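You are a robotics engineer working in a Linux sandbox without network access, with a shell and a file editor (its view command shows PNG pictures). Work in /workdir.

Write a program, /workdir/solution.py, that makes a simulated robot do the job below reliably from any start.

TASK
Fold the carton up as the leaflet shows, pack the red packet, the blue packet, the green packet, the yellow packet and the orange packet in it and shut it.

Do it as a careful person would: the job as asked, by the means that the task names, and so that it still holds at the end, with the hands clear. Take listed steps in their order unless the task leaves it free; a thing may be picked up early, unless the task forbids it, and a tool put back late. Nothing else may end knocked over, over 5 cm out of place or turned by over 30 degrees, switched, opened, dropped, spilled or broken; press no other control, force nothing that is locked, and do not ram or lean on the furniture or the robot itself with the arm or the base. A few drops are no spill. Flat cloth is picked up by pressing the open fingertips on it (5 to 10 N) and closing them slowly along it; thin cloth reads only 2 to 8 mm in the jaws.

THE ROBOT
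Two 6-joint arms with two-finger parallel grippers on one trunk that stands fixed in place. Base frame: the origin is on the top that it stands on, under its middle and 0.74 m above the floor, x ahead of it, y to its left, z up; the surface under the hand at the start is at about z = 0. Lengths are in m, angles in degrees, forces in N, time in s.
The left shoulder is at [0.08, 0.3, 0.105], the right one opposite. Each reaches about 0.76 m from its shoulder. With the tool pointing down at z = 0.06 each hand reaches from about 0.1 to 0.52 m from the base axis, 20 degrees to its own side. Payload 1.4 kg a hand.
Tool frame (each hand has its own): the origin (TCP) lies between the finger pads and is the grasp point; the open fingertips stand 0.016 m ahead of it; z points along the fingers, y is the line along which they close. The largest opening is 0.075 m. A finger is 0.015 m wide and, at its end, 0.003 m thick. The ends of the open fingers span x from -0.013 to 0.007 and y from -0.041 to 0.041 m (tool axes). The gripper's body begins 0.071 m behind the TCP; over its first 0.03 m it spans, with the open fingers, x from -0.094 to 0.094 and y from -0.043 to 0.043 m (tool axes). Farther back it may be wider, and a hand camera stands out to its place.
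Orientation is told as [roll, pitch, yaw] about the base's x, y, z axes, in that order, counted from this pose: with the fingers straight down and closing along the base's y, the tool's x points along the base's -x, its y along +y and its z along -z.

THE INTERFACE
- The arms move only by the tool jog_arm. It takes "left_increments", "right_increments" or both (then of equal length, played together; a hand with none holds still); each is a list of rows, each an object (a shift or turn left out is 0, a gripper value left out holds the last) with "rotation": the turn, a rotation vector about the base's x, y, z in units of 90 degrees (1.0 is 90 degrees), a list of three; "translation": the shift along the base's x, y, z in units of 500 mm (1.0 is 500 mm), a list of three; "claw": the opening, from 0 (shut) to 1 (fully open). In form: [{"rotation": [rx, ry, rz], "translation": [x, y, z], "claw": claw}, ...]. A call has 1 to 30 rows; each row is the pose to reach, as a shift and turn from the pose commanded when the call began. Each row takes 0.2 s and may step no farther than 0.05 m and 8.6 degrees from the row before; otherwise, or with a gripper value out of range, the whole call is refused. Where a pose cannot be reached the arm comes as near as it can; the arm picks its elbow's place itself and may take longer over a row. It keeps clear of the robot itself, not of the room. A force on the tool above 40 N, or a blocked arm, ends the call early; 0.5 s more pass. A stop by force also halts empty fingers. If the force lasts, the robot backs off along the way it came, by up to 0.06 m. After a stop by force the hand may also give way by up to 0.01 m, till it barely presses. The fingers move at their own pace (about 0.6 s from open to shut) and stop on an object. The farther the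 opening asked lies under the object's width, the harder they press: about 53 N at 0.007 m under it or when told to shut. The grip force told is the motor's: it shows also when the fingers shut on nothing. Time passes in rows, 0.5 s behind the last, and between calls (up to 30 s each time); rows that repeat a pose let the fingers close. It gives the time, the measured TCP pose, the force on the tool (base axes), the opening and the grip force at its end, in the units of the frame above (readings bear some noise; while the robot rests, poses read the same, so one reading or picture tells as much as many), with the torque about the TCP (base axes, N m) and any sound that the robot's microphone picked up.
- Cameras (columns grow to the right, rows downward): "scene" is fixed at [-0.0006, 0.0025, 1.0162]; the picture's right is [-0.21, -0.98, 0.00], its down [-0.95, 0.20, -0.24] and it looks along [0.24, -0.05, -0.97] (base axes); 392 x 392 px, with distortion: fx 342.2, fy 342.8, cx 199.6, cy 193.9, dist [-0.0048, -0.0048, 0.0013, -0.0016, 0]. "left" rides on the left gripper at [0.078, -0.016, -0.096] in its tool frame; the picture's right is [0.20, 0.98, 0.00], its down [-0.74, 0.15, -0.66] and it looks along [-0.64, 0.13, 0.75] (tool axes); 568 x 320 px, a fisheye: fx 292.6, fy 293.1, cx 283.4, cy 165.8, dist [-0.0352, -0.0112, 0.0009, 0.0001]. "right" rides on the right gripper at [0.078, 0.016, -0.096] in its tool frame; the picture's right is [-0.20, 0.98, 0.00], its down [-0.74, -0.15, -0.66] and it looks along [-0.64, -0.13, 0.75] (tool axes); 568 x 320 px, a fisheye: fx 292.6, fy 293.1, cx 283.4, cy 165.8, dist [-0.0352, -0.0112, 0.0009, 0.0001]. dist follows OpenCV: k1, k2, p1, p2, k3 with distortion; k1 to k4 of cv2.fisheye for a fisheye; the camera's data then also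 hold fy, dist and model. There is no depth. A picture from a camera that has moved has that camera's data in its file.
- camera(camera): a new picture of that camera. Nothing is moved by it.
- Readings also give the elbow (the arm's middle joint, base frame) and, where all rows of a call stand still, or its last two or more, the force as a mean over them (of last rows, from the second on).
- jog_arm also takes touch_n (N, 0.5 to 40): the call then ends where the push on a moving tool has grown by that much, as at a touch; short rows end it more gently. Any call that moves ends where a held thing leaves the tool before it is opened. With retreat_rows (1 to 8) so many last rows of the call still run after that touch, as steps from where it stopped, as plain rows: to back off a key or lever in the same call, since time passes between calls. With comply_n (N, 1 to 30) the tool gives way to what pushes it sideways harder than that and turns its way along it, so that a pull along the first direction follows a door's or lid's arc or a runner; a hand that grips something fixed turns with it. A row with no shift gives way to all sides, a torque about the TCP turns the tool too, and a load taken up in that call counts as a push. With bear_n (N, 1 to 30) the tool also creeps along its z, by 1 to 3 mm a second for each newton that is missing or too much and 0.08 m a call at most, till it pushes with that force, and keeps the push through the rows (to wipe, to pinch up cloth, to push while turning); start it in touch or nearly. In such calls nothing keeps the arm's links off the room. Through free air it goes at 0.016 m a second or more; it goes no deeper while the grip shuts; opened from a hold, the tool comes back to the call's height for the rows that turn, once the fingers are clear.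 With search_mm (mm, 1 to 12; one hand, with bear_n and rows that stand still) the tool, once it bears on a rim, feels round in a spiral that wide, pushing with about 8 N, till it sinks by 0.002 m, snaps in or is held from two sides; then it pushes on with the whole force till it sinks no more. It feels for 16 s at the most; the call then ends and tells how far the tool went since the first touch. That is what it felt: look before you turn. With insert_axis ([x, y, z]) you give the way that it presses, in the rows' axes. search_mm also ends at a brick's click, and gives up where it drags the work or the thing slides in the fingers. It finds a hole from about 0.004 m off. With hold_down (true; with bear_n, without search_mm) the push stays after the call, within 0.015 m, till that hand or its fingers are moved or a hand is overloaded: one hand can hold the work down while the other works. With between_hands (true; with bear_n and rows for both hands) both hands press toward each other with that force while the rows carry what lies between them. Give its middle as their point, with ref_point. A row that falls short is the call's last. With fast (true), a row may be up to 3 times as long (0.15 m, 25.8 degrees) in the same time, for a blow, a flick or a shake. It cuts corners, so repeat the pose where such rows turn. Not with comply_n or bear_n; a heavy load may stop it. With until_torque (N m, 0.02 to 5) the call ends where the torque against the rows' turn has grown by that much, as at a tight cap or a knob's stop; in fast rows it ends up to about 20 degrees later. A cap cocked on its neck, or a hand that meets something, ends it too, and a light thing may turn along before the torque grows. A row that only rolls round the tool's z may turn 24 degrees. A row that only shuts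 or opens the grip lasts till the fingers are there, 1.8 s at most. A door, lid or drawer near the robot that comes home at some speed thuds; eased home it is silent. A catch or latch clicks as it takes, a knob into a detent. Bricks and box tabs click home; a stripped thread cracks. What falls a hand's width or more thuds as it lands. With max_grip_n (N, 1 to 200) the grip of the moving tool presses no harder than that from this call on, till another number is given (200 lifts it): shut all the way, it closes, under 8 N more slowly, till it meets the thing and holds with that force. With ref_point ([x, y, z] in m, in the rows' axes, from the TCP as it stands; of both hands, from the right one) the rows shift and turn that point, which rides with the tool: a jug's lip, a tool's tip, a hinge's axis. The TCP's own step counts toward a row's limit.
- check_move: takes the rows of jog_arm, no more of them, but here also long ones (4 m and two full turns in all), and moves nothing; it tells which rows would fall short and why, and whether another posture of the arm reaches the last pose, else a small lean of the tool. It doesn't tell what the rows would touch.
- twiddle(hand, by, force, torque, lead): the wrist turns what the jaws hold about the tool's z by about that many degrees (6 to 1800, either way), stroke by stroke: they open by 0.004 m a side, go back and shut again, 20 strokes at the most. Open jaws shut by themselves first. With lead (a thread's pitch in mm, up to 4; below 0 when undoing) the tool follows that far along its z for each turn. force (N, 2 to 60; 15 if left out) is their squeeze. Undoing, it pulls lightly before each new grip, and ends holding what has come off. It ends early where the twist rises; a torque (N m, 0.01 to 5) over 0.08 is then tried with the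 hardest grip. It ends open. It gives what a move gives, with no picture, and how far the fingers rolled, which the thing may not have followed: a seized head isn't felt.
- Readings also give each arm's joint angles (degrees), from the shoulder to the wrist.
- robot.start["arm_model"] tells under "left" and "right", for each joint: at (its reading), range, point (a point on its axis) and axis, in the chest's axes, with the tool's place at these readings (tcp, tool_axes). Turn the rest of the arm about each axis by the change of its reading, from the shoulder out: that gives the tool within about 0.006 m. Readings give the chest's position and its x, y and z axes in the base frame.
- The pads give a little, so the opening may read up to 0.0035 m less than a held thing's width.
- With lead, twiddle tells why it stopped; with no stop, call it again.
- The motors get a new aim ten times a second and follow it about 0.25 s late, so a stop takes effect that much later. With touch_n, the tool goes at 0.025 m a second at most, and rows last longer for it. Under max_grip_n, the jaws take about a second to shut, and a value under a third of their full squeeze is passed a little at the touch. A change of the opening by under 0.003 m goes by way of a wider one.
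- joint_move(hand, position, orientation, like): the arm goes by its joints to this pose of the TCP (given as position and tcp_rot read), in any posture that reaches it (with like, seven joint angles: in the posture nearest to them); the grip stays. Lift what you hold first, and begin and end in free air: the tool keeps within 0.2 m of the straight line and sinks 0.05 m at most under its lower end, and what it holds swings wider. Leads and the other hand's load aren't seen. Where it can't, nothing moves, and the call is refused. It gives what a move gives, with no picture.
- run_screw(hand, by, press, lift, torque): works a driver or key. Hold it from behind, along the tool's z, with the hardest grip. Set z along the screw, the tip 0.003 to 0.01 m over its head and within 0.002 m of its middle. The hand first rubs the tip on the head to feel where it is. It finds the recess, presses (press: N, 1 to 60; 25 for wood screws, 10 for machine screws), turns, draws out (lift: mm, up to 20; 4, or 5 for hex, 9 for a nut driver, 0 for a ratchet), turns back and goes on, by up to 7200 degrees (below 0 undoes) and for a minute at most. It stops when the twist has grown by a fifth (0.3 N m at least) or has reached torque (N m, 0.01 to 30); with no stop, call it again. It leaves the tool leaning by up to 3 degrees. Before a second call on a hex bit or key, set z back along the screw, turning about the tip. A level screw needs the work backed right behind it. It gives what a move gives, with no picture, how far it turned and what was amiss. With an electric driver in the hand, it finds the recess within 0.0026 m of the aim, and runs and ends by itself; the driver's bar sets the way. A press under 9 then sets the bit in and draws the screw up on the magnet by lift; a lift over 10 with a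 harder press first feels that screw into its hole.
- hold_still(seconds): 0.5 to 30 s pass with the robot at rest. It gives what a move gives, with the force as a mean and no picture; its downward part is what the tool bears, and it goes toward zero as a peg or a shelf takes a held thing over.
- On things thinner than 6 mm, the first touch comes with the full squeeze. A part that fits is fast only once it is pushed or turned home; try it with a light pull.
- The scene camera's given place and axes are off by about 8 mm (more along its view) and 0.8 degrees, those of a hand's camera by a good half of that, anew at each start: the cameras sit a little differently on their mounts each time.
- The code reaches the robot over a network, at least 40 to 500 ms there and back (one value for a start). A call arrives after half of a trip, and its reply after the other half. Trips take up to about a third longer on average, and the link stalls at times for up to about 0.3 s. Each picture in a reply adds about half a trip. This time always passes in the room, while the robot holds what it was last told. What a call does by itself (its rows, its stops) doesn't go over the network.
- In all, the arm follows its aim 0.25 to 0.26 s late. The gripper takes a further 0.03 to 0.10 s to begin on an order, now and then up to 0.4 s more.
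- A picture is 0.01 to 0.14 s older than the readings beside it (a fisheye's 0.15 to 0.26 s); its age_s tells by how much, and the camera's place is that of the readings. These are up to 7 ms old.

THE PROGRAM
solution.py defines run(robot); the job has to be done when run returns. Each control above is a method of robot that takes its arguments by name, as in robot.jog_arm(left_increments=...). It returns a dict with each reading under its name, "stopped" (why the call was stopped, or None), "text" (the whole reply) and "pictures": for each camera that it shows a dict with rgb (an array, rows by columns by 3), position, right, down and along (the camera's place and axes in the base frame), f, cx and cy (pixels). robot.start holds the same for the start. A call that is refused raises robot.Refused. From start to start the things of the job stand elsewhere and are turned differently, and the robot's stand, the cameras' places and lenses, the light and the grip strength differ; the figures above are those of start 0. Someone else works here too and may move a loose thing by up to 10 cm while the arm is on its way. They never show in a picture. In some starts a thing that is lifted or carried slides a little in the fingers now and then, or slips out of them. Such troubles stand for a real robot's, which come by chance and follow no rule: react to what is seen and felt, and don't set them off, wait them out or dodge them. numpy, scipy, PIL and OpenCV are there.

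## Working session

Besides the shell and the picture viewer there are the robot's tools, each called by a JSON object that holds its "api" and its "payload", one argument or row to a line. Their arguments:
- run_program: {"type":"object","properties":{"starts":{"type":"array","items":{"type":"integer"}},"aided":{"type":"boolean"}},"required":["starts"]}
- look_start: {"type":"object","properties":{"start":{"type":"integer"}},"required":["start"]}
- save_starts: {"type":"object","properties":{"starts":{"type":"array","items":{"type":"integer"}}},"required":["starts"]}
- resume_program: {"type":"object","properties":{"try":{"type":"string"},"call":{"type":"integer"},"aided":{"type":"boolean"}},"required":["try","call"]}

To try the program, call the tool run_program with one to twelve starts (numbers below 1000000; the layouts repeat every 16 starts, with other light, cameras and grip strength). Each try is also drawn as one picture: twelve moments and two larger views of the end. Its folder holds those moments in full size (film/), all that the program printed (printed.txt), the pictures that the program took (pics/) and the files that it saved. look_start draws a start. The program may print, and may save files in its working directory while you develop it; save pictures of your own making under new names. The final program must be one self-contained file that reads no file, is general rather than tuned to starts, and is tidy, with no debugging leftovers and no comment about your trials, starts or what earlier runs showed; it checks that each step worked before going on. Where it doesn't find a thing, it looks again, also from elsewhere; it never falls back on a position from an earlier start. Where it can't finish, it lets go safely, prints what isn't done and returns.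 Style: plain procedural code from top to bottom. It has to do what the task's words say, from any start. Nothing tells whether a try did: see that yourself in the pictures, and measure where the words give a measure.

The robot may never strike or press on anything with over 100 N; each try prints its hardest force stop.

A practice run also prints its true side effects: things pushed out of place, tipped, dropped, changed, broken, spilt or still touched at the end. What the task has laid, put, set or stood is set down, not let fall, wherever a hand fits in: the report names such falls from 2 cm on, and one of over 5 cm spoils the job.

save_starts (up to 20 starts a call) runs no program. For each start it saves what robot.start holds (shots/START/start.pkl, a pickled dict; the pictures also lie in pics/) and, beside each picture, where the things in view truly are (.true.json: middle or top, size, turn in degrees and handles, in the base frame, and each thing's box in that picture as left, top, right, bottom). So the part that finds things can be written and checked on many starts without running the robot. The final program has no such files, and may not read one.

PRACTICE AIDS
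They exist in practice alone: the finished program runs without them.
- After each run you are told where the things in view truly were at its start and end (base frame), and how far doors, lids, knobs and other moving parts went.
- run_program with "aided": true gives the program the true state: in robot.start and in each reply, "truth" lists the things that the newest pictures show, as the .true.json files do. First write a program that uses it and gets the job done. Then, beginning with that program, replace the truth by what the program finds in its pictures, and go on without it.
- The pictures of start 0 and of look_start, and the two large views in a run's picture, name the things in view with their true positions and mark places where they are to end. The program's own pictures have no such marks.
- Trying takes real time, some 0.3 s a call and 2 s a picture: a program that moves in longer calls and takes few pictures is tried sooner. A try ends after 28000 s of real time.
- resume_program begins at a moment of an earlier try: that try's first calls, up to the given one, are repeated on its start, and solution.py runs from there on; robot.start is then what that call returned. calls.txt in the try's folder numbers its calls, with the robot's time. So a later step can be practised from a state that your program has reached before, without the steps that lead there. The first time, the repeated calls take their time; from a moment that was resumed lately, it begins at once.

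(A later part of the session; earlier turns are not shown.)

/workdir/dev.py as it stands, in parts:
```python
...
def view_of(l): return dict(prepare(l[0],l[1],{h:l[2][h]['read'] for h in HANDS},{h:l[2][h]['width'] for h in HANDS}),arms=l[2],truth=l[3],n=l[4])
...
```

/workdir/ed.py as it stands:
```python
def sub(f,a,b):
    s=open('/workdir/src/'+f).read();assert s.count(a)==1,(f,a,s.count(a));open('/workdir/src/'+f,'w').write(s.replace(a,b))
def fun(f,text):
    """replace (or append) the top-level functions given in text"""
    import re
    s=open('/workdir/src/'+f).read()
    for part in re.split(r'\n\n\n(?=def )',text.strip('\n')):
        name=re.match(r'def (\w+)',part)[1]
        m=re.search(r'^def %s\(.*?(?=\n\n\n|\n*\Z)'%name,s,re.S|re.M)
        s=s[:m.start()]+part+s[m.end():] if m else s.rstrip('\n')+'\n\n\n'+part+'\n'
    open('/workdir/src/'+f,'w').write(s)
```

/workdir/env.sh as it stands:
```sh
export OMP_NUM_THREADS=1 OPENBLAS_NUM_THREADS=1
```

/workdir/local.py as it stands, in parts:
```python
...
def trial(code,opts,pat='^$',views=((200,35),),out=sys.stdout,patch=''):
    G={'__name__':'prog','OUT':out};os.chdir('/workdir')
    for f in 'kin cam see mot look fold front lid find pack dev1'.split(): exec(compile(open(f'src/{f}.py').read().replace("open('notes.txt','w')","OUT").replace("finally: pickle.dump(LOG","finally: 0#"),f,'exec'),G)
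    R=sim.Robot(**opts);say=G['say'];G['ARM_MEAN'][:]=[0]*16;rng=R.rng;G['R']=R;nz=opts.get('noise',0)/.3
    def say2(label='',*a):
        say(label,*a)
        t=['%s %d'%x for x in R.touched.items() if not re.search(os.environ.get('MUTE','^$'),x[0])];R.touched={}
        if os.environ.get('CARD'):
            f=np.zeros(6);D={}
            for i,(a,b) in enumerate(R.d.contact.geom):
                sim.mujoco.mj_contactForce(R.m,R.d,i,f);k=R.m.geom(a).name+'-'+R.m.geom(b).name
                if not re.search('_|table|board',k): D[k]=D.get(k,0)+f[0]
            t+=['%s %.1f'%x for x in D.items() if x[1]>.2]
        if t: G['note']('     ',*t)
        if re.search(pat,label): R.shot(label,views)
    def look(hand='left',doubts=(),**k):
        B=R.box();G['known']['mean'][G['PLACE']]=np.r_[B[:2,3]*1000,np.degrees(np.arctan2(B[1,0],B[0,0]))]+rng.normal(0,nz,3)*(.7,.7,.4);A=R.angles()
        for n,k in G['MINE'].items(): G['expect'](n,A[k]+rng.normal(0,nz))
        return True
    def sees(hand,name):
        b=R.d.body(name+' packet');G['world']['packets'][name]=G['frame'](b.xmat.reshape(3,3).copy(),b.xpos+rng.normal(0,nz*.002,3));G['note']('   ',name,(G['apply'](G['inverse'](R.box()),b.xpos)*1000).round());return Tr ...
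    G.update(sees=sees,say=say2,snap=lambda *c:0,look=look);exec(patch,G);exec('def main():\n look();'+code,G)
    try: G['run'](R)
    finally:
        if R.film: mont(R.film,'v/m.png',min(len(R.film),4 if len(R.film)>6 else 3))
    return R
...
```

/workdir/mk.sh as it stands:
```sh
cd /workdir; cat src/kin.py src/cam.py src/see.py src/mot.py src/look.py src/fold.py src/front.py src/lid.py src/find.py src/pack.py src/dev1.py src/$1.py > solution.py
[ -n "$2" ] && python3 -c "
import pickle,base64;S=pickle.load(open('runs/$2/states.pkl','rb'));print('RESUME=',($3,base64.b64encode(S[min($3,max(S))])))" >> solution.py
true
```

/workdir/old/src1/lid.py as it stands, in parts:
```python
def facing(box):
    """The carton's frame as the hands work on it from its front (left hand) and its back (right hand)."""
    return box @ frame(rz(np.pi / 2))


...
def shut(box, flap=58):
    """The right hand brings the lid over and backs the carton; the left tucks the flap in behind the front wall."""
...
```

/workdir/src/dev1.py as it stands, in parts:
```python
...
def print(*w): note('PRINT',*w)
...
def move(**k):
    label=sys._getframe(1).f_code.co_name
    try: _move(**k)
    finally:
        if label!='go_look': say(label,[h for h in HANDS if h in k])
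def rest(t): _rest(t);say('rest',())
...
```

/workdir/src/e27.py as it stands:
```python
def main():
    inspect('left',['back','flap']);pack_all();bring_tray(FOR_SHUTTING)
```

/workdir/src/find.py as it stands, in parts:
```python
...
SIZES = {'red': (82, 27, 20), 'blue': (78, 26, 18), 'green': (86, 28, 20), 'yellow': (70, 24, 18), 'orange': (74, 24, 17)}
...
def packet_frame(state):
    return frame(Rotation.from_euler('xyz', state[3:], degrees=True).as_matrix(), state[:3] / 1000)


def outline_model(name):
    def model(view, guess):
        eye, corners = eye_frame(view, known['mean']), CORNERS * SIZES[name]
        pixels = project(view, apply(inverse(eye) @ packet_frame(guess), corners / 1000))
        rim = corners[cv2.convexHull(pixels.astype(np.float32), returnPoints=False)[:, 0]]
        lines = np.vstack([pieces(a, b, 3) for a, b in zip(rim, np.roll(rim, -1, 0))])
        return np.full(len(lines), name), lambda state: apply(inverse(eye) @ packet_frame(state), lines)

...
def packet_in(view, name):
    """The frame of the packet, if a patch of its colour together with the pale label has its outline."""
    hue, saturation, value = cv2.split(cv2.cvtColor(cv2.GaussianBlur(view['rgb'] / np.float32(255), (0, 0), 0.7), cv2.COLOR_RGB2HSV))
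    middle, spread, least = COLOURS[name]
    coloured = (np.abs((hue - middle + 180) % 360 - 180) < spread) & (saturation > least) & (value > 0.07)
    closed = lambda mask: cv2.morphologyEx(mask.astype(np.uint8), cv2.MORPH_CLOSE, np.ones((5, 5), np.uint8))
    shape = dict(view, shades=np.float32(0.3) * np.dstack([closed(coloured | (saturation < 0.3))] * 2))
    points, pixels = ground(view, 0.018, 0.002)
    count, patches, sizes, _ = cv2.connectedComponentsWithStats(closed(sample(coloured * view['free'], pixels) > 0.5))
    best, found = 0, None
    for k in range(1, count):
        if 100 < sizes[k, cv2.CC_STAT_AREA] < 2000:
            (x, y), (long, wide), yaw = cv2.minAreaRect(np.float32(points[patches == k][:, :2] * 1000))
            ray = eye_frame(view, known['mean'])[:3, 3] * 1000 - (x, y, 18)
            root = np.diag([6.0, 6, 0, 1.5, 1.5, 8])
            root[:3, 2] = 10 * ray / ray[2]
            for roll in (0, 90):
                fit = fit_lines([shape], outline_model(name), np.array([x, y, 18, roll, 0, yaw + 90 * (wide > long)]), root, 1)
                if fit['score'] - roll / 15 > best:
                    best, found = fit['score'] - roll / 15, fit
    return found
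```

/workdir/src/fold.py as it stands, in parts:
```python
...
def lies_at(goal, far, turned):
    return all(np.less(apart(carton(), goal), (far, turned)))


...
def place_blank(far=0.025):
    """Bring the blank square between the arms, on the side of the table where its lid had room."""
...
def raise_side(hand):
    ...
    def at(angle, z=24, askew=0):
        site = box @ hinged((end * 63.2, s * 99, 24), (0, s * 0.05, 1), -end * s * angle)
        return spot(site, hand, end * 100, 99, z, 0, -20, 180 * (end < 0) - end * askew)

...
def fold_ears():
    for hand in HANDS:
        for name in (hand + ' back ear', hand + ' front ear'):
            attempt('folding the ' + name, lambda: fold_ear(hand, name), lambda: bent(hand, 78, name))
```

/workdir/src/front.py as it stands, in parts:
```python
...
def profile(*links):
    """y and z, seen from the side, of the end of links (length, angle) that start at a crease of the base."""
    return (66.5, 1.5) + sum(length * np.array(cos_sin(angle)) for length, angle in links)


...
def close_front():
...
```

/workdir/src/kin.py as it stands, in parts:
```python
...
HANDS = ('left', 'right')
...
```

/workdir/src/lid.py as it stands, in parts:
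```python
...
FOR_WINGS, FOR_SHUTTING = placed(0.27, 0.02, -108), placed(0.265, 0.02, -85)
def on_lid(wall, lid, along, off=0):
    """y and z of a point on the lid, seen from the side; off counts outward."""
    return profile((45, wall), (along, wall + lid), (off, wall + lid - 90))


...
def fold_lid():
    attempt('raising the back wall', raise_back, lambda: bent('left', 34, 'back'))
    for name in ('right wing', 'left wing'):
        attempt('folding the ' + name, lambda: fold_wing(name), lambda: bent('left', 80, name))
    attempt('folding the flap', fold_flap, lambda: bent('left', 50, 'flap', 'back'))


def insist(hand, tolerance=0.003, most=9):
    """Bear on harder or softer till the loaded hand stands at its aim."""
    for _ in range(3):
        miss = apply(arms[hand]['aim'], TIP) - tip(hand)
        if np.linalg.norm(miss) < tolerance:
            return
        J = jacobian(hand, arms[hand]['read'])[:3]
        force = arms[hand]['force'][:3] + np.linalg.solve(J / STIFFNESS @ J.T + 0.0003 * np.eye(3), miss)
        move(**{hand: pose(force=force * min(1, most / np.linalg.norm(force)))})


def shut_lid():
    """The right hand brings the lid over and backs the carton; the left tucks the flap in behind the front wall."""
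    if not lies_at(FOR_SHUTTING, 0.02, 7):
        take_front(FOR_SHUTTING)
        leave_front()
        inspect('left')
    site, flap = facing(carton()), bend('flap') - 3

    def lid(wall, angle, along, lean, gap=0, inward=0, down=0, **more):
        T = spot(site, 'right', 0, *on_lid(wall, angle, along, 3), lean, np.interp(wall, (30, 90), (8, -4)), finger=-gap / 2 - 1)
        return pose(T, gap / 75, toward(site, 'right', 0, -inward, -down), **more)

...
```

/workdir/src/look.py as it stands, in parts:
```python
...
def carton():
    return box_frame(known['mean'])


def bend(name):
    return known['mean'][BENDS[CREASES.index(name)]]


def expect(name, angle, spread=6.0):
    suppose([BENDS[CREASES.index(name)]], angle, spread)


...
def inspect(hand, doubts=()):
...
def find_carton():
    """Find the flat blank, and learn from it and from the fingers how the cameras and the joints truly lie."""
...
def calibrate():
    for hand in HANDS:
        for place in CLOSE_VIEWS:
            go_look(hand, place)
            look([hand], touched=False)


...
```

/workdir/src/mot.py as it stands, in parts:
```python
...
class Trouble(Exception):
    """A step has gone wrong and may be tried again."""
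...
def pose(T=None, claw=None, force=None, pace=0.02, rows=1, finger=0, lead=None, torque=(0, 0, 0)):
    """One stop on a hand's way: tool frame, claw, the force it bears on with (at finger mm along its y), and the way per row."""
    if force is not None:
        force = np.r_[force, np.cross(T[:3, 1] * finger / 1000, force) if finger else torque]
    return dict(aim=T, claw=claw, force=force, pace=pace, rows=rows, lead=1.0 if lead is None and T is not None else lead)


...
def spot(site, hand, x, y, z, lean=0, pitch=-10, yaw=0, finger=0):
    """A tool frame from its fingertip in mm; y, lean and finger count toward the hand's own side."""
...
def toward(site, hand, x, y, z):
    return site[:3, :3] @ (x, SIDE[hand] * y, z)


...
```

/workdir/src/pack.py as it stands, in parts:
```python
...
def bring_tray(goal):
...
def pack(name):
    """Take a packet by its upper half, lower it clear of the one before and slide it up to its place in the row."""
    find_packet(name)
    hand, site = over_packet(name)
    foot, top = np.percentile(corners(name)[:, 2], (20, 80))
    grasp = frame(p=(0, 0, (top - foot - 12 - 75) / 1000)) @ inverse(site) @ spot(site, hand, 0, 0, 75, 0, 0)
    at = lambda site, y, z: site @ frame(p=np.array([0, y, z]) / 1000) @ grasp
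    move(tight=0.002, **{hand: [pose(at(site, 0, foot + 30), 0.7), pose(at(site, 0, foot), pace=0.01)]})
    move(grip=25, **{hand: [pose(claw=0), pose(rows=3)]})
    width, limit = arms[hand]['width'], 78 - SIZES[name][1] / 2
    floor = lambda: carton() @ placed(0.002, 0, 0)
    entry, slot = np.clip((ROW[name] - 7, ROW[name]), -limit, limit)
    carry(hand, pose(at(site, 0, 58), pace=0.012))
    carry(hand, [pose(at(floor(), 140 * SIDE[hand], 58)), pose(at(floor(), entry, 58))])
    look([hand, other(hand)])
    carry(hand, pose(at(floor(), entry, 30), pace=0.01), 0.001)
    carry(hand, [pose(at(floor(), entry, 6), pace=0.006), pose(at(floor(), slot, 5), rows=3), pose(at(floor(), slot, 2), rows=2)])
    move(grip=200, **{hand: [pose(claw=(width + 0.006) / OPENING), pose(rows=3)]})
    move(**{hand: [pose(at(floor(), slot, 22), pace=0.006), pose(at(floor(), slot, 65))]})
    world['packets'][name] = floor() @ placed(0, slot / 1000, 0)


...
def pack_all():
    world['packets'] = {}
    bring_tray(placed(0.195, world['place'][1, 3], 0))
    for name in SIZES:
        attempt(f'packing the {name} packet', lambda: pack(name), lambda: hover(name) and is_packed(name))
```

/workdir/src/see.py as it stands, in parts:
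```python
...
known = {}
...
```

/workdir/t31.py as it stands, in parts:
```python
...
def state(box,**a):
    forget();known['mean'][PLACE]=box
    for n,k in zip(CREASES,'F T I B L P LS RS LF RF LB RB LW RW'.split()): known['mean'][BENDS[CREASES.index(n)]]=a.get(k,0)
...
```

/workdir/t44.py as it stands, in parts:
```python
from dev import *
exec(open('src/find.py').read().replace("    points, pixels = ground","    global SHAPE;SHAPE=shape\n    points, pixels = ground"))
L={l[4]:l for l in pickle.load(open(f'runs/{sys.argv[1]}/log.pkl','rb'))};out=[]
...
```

View /workdir/v/m.png

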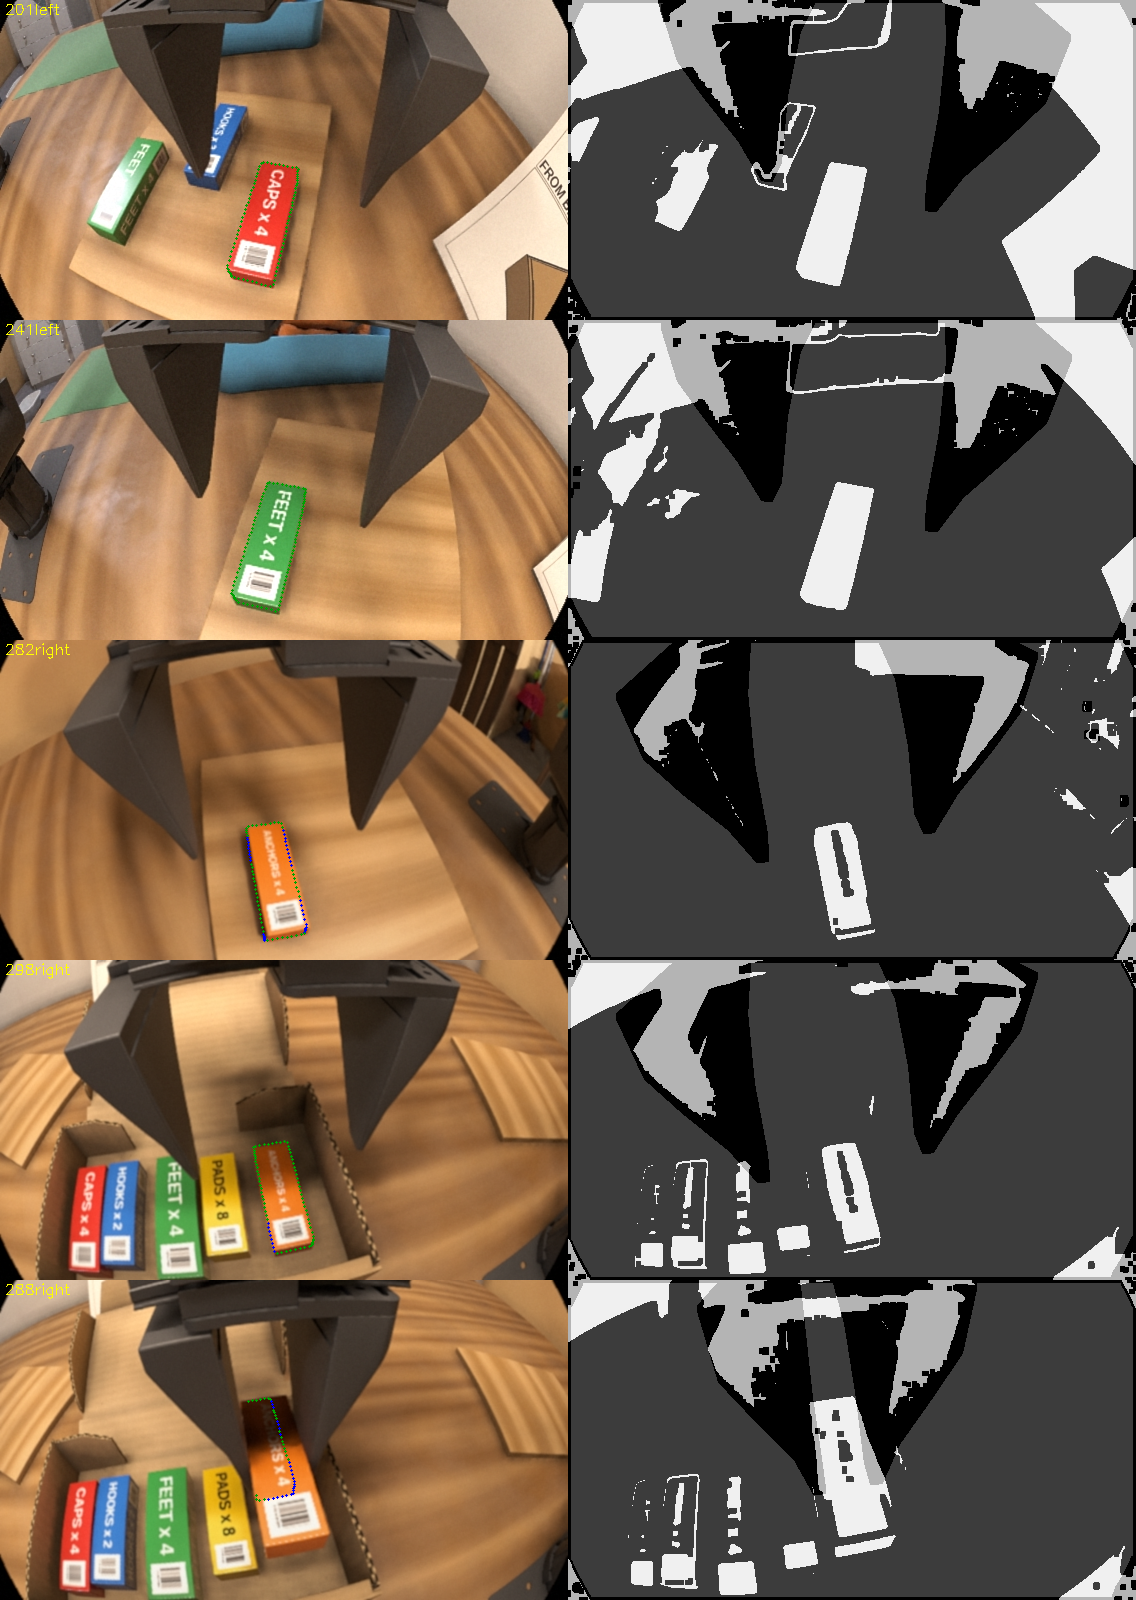

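```bash
cd /workdir && . ./env.sh; cat > t45.py <<'E'
from dev import *
src=open('src/find.py').read()
def cases(runs):
    for r in runs:
        L={l[4]:l for l in pickle.load(open(f'runs/{r}/log.pkl','rb'))}
        for line in open(f'runs/{r}/notes.txt'):
            w=line.split()
            if len(w)>2 and w[1]=='SEES' and w[2]!='no': yield L[int(w[0])],w[2]
C=list(cases(sys.argv[1:]))
for label,s in (('now',src),('margin',src.replace("state[3:], deg","state[3:6], deg").replace("packet_frame(state), lines)","packet_frame(state), lines*(1+state[6]/np.array(SIZES[name])))").replace("1.5, 8])","1.5, 8, 2])").replace("(wide > long)])","(wide > long), -1])"))):
    exec(s);print(label)
    for l,name in C:
        known.update(pickle.loads(l[5])[0]);v=view_of(l);f=packet_in(v,name);t=l[3][name+' packet']
        if f and v['widths'][v['hand']]>.05: print(l[4],name,'%.2f'%(f['hits'].sum()/f['worth'].sum()),(f['mean'][:3]-np.array(t['centre'])*1000).round(),f['mean'][6:].round(1),end='; ')
    print()
E
python3 t45.py 060_start13
```

```text
now
201 red 0.90 [ -2.  -9. -10.] []; 216 red 0.90 [ 5. -4. -7.] []; 222 blue 0.93 [  2. -13.  -3.] []; 237 blue 0.84 [-0. -5.  2.] []; 241 green 0.90 [  4.  -4. -11.] []; 259 green 0.78 [ 2. -3.  1.] []; 263 yellow 0.78 [ 0. -6.  2.] []; 278 yellow 0.78 [ 4. -5. -5.] []; 282 orange 0.59 [ 3. -3. -1.] []; 298 orange 0.74 [ 1. -4. -3.] []; 
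margin
201 red 0.95 [ -2. -12.  -4.] [-1.5]; 216 red 0.89 [ 4. -4. -6.] [-0.5]; 222 blue 0.94 [  3. -12.  -4.] [0.2]; 237 blue 0.89 [ 1. -5. -1.] [0.7]; 241 green 0.95 [ 3. -7. -5.] [-1.6]; 259 green 0.86 [ 4. -3. -8.] [1.]; 263 yellow 0.81 [-0. -7. -1.] [0.7]; 278 yellow 0.80 [ 5. -5. -6.] [0.3]; 282 orange 0.68 [ 2. -4. -4.] [1.2]; 298 orange 0.72 [ 1. -4. -2.] [-0.3]; 
```

```bash
cd /workdir && . ./env.sh; tail -3 runs/060_start13/calls.txt | cut -c1-150; python3 - <<'E'
from ed import *
sub('find.py',"state[3:], deg","state[3:6], deg")
sub('find.py',"packet_frame(state), lines)","packet_frame(state), lines * (1 + state[6] / np.array(SIZES[name])))")
sub('find.py',"1.5, 8])","1.5, 8, 1.5])")
sub('find.py',"(wide > long)])","(wide > long), 0])")
E
ls -d runs/04[6-8]* runs/054*; grep -h "shut_lid\|insist" runs/048_start0/notes.txt | cut -c1-170 | tail -22; echo; grep -h "shut_lid\|insist" runs/054_start0/notes.txt | cut -c1-170 | head -5
```

```text
303 858.1 s camera
304 858.6 s camera
305 861.4 s hold_still
runs/046_start0
runs/047_start0
runs/048_start0
runs/054_start1
runs/054_start3
runs/054_start7
grep: runs/054_start0/notes.txt: No such file or directory
```

```bash
cd /workdir && . ./env.sh; cut -c1-170 runs/048_start0/notes.txt | tail -22; echo; grep -h "shut_lid\|insist" runs/054_*/notes.txt | cut -c1-170 | head -4; tail -25 runs/048_start0/solution.py | cut -c1-200 | grep -v RESUME
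```

```text
3 ready box=262,21,2,-89,0 F=91 I=99 LB=88 LW=89 LS=89 P=62 RW=88 RS=89 T=80 | l -67,1,48 e-4,2,-2 f-3,0,8 w0 | r 198,-5,65 e-1,-4,1 f0,-1,2 w0
4 up box=262,20,2,-89,0 B=91 F=90 L=12 RB=90 | r 61,-10,98 e-2,-9,3 f3,-5,0 w20
5 over box=266,18,2,-86,0 LB=90 L=61 | r 38,-12,54 e-3,-4,3 f4,1,3 w75
6 flap box=267,20,2,-87,0 B=90 F=89 L=60 P=69 | l -61,-7,95 e1,-3,1 f-3,1,4 w0 | r 39,-9,55 e-5,-1,4 f0,0,1 w75
7 tuck box=268,19,2,-87,0 L=63 P=92 | l -53,-7,86 e1,-2,2 f-5,1,2 w0
8 tuck box=268,18,2,-87,0 B=84 LB=89 L=71 P=112 RB=89 | l -44,-7,78 e1,-2,0 f-4,1,3 w0 | r 39,-9,52 e-3,0,1 f4,1,3 w75
9 in B=85 L=77 | l -48,-6,64 e0,-1,0 f-3,-1,2 w0 | r 37,-9,46 e-1,-1,2 f7,-4,2 w75
10 in box=268,19,2,-87,0 B=86 L=83 P=106 | l -52,-8,48 e-1,-2,-3 f-5,-2,-2 w0 | r 34,-9,40 e-3,-1,2 f6,-3,3 w75
11 out box=268,21,2,-87,0 L=84 P=92 | l -88,-4,60 e0,0,0 f2,0,-2 w0 | r 36,-9,38 e-3,0,2 f1,0,5 w75
12 shut box=268,20,2,-87,0 B=89 LB=92 L=94 P=86 RB=92 | r 36,-10,26 e-1,-1,-3 f2,-2,4 w75
13 rest I=98 LB=91 RB=91
14 off box=268,19,2,-87,0 B=87 LB=90 L=95 P=84 RB=90 | r 79,-10,90 e-1,0,0 f-1,0,-2 w75
15 rest

171 shut_lid box=267,51,2,-86,0 I=99 L=-1 | l -44,-6,38 e-7,-1,-12 f0,0,2 w0 | r 227,-7,61 e1,-2,-2 f0,-1,0 w0
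172 shut_lid box=241,168,2,-81,0 B=40 L=2 RB=88 red=287,385,19,9,0 blu=237,321,18,10,0 gre=305,277,19,9,0 | r 205,-9,100 e-4,-3,5 f2,-4,-1 w20
173 shut_lid box=244,224,2,-84,0 B=26 red=292,438,19,6,0 blu=239,377,18,7,0 gre=304,330,19,6,0 | r 246,-8,52 e1,-5,1 f5,0,4 w74
174 shut_lid box=244,225,2,-84,0 B=27 | l 149,-4,80 e-2,-4,-3 f-1,1,1 w0 | r 247,-7,52 e1,-5,1 f2,0,1 w74
        return pose(spot(site, 'left', 0, y, z, lean, -8), 0, toward(site, 'left', 0, -inward, -down), **more)

    def tuck(angle, bend, off=3, **more):
        y, z = on_lid(90, angle, 123) + 21 * np.array(cos_sin(90 + angle + bend)) + off * np.array(cos_sin(angle + bend))
        return front(-y, z, **more)

    go('ready', right=[lid(45, 0, 185, 35), lid(33, 0, 160, 55), lid(24, 0, 145, 62), lid(27, 0, 100, 62)],
       left=[front(70, 80, lean=55), front(65, 58, lean=55), front(65, 50, lean=55), front(65, 50, 1, 7, 55, lead=0, rows=2)])
    go('up', right=[lid(45, 0, 98, 62), lid(65, 0, 80, 60), lid(85, 0, 60, 55, 0, 1), lid(90, 15, 58, 50, 20, 2)])
    go('over', right=[lid(90, 35, 59, 45, 45, 2, 1), lid(90, 50, 60, 42, 70, 2, 1), lid(90, 63, 60, 42, 75, 3, 1)])
    go('flap', left=[front(70, 55, lean=55), front(100, 65), front(100, 85), tuck(63, flap - 5, 20), tuck(63, flap)],
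       right=pose(force=toward(site, 'right', 0, -2, -2), lead=0))
    go('tuck', left=[tuck(63, 75, inward=1, down=1), tuck(63, 95, inward=3)])
    go('tuck', left=[tuck(65, 120, 0, inward=4, lean=50)], right=pose(force=toward(site, 'right', 0, -5, -4)))
    insist(['left'])
    go('in', left=[tuck(72, 118, 0, inward=4, down=1, lean=50)], right=[lid(90, 72, 61, 39, 75, 4, 3)])
    go('in', left=[tuck(78, 112, 0, inward=4, down=1)], right=[lid(90, 80, 62, 35, 75, 4, 3)])
    go('out', left=front(90, 60), right=lid(90, 82, 62, 35, 75, 0, 3))
    go('shut', right=[lid(90, 85, 63, 33, 75, 0, 4), lid(90, 91, 64, 30, 75, 0, 7)])
    rest(3)
    go('off', right=[lid(90, 85, 55, 30, 75), pose(spot(site, 'right', 0, 80, 90, 30, -8))])
    rest(5)
def main():
    shut(locate())
    snap('right','left')
```

```bash
cd /workdir && . ./env.sh; python3 - <<'E'
from ed import *
import re
s=open('src/lid.py').read();i=s.index('def insist');open('src/lid.py','w').write(s[:i].rstrip('\n')+'\n')
ins=s[i:s.index('def shut_lid')]
open('src/shut.py','w').write('''

# ---------------------------------------------------------------- shutting
'''+ins+'''def behind_lid(wall, angle, along, lean, gap=0, inward=0, down=0):
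    """The right hand's upper finger on the outside of the lid; with the hand open, the lower one backs the box."""
    site = facing(carton())
    T = spot(site, 'right', 0, *on_lid(wall, angle, along, 3), lean, np.interp(wall, (30, 90), (8, -4)), finger=-gap / 2 - 1)
    return pose(T, gap / 75, toward(site, 'right', 0, -inward, -down))


def before_lid(y, z, lean=45, inward=0, down=0, **more):
    site = facing(carton())
    return pose(spot(site, 'left', 0, y, z, lean, -8), 0, toward(site, 'left', 0, -inward, -down), **more)


def on_flap(lid, flap, off=3, **more):
    y, z = profile((45, 90), (123, 90 + lid), (21, 90 + lid + flap), (off, lid + flap))
    return before_lid(-y, z, **more)


def bring_lid_over():
    """Hold the front wall down, get under the lid and lead it over till the flap hangs above the front wall."""
    box, below = carton(), min(bend('back') + 0.7 * bend('lid'), 45) - 9
    move(left=[before_lid(70, 80, 55), before_lid(64, 58, 55), before_lid(64, 50, 55), before_lid(64, 50, 55, 1, 7, lead=0, rows=2)],
         right=[behind_lid(38, 0, 200, 30), behind_lid(below + 6, 0, 165, 50), behind_lid(below, 0, 145, 60)])
    move(right=[behind_lid(below, 0, 98, 60), behind_lid(45, 0, 98, 62), behind_lid(65, 0, 80, 60),
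                behind_lid(85, 0, 60, 55, 0, 1), behind_lid(90, 15, 58, 50, 20, 2)])
    move(right=[behind_lid(90, 35, 59, 45, 45, 2, 1), behind_lid(90, 50, 60, 42, 70, 2, 1), behind_lid(90, 63, 60, 42, 75, 3, 1)])
    move(left=[before_lid(70, 55, 55), before_lid(100, 65), before_lid(100, 85)],
         right=pose(force=toward(facing(box), 'right', 0, -2, -2), lead=0))
    expect('back', 89, 2)
    expect('lid', 61, 4)
    if not look(HANDS, ['flap']) or not lies_at(box, 0.02, 10):
        raise Trouble('the box has not stayed between the hands')


def shut_lid():
    """Bend the flap in behind the front wall while the lid comes down, and press the lid home."""
    bring_tray(FOR_SHUTTING)
    bring_lid_over()
    site, flap = facing(carton()), bend('flap') - 3
    move(left=[on_flap(63, flap - 5, 20), on_flap(63, flap)])
    move(left=[on_flap(63, 75, inward=1, down=1), on_flap(63, 95, inward=3)])
    move(left=on_flap(65, 120, 0, inward=4, lean=50), right=pose(force=toward(site, 'right', 0, -5, -4)))
    insist('left')
    move(left=on_flap(72, 118, 0, inward=4, down=1, lean=50), right=behind_lid(90, 72, 61, 39, 75, 4, 3))
    move(left=on_flap(78, 112, 0, inward=4, down=1), right=behind_lid(90, 80, 62, 35, 75, 4, 3))
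    move(left=before_lid(90, 60), right=behind_lid(90, 82, 62, 35, 75, 0, 3))
    move(right=[behind_lid(90, 85, 63, 33, 75, 0, 4), behind_lid(90, 91, 64, 30, 75, 0, 7)])
    rest(3)
    move(left=before_lid(120, 90), right=[behind_lid(90, 85, 55, 30, 75), pose(spot(site, 'right', 0, 130, 120, 30, -8))])
    for name, angle in (('back', 88), ('lid', 94), ('flap', 85)):
        expect(name, angle, 3)
''')
open('src/e28.py','w').write("""def main():
    find_carton();place_blank(.012);calibrate();raise_side('left');raise_side('right');fold_ears();close_front();fold_lid();pack_all()
    shut_lid();inspect('left',['back','lid'])
""")
E
sed -i 's#src/pack.py#src/pack.py src/shut.py#' mk.sh; sed -i "s#find pack dev1#find pack shut dev1#" local.py
MUTE='tip:.*packet' python3 local.py "shut_lid()" "dict(lay=13,box=(.268,.021,-85),fold=dict(LS=89,RS=89,LF=90,RF=90,LB=90,RB=90,F=89.4,T=80,I=99,B=28,LW=88,RW=88,P=61),mu=.7,noise=.15,seed=1)" 'lid' '((170,10),)' | cut -c1-150
```

```text
2 bring_lid_over box=268,21,1,-85,0 B=23 F=90 I=99 LB=90 LF=90 LW=88 LS=90 L=-1 P=61 RB=90 RF=90 RW=88 RS=90 T=81 | l -64,-1,51 e0,0,1 f-2,-2,10 w0/0 
      l_tip:T 7
3 bring_lid_over box=265,20,3,-86,1 B=91 LB=91 LS=89 L=13 RB=91 | r 58,2,101 e-4,-1,6 f7,-10,-1 w20/0
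      l_tip:T 9 r_fin:L 1 r_tip:L 4
4 bring_lid_over box=263,23,1,-87,0 LB=93 L=56 RB=93 RS=89 T=82 | r 41,4,57 e-5,-2,6 f6,2,10 w75/0
      l_tip:T 11 r_tip:L 6
5 bring_lid_over box=263,35,1,-87,0 LB=90 L=50 RB=90 T=80 | l -85,1,85 e0,1,0 f5,1,-7 w0/0 | r 53,4,56 e-5,-1,6 f1,0,3 w75/0
      l_tip:T 8 r_tip:L 3
6 shut_lid box=263,44,1,-87,0 B=90 LS=90 L=45 RS=90 | l -54,-1,94 e0,0,0 f-5,0,7 w0/0
      r_tip:L 4
7 shut_lid box=263,55,1,-87,0 B=86 L=42 | l -29,1,89 e5,2,5 f-5,0,7 w0/0
      r_tip:L 3
8 shut_lid box=263,55,1,-88,0 L=41 | l -16,-2,86 e7,-1,9 f-3,-1,8 w0/0 | r 73,5,56 e-5,0,5 f4,0,5 w75/0
      r_tip:L 2
9 insist | l -17,-3,83 e6,-2,6 f0,-2,7 w0/0
      r_tip:L 2
10 insist | l -21,1,79 e3,2,1 f2,-3,6 w0/0
      r_tip:L 2
11 insist | l -23,-2,77 e1,0,-1 f2,-2,6 w0/0
      r_tip:L 2
12 shut_lid box=255,67,1,-95,0 B=91 LB=92 LS=89 L=45 P=47 RB=92 RS=89 | l -14,2,63 e2,-1,0 f0,-3,7 w0/0 | r 64,7,53 e-6,-8,9 f10,-2,9 w75/0
      r_tip:L 13 l_root:P 5
13 shut_lid box=254,69,1,-96,0 P=58 RB=93 | l -18,3,49 e-1,-2,-3 f-7,-11,-2 w0/0 | r 66,7,54 e-4,-10,16 f18,-9,7 w75/0
      l_root:P 4 r_tip:L 14 l_plate:P 4
14 shut_lid box=254,71,1,-97,0 LB=90 L=58 P=60 RB=90 | l -55,-1,60 e0,1,0 f5,2,-8 w0/0 | r 64,11,46 e-7,-7,10 f1,1,12 w75/0
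      l_plate:P 2 l_root:P 4 r_tip:L 14 l_fin:P 2
15 shut_lid LB=91 L=60 P=55 RB=91 | r 64,11,46 e-6,-7,17 f15,-9,11 w75/0
      l_fin:P 4 r_tip:L 14
16 rest
      l_fin:P 4 r_tip:L 14
17 shut_lid box=255,71,1,-97,0 B=48 LB=90 LS=90 L=30 P=61 RB=90 RS=90 | l -84,-8,90 e0,0,0 f5,2,-7 w0/0 | r 163,32,120 e0,-1,0 f-3,-2,-7 w75/0
      l_fin:P 4 r_tip:L 14
30 s in 5 s
```

```bash
cd /workdir && . ./env.sh; python3 - <<'E'
from ed import *
sub('shut.py',"behind_lid(90, 63, 60, 42, 75, 3, 1)","behind_lid(90, 63, 60, 42, 75, 3, 2.5)")
sub('shut.py',"'right', 0, -2, -2), lead=0","'right', 0, -2, -3), lead=0")
sub('pack.py',"top - foot - 12 - 75","top - foot - 10 - 75")
sub('pack.py',"pose(at(floor(), entry, 6), pace=0.006), pose(at(floor(), slot, 5), rows=3), pose(at(floor(), slot, 2), rows=2)","pose(at(floor(), entry, 4), pace=0.006), pose(at(floor(), slot, 3), rows=3), pose(at(floor(), slot, -1), rows=2)")
sub('pack.py',"78 - SIZES","80 - SIZES")
E
sh mk.sh e28
```

```text
(no output)
```

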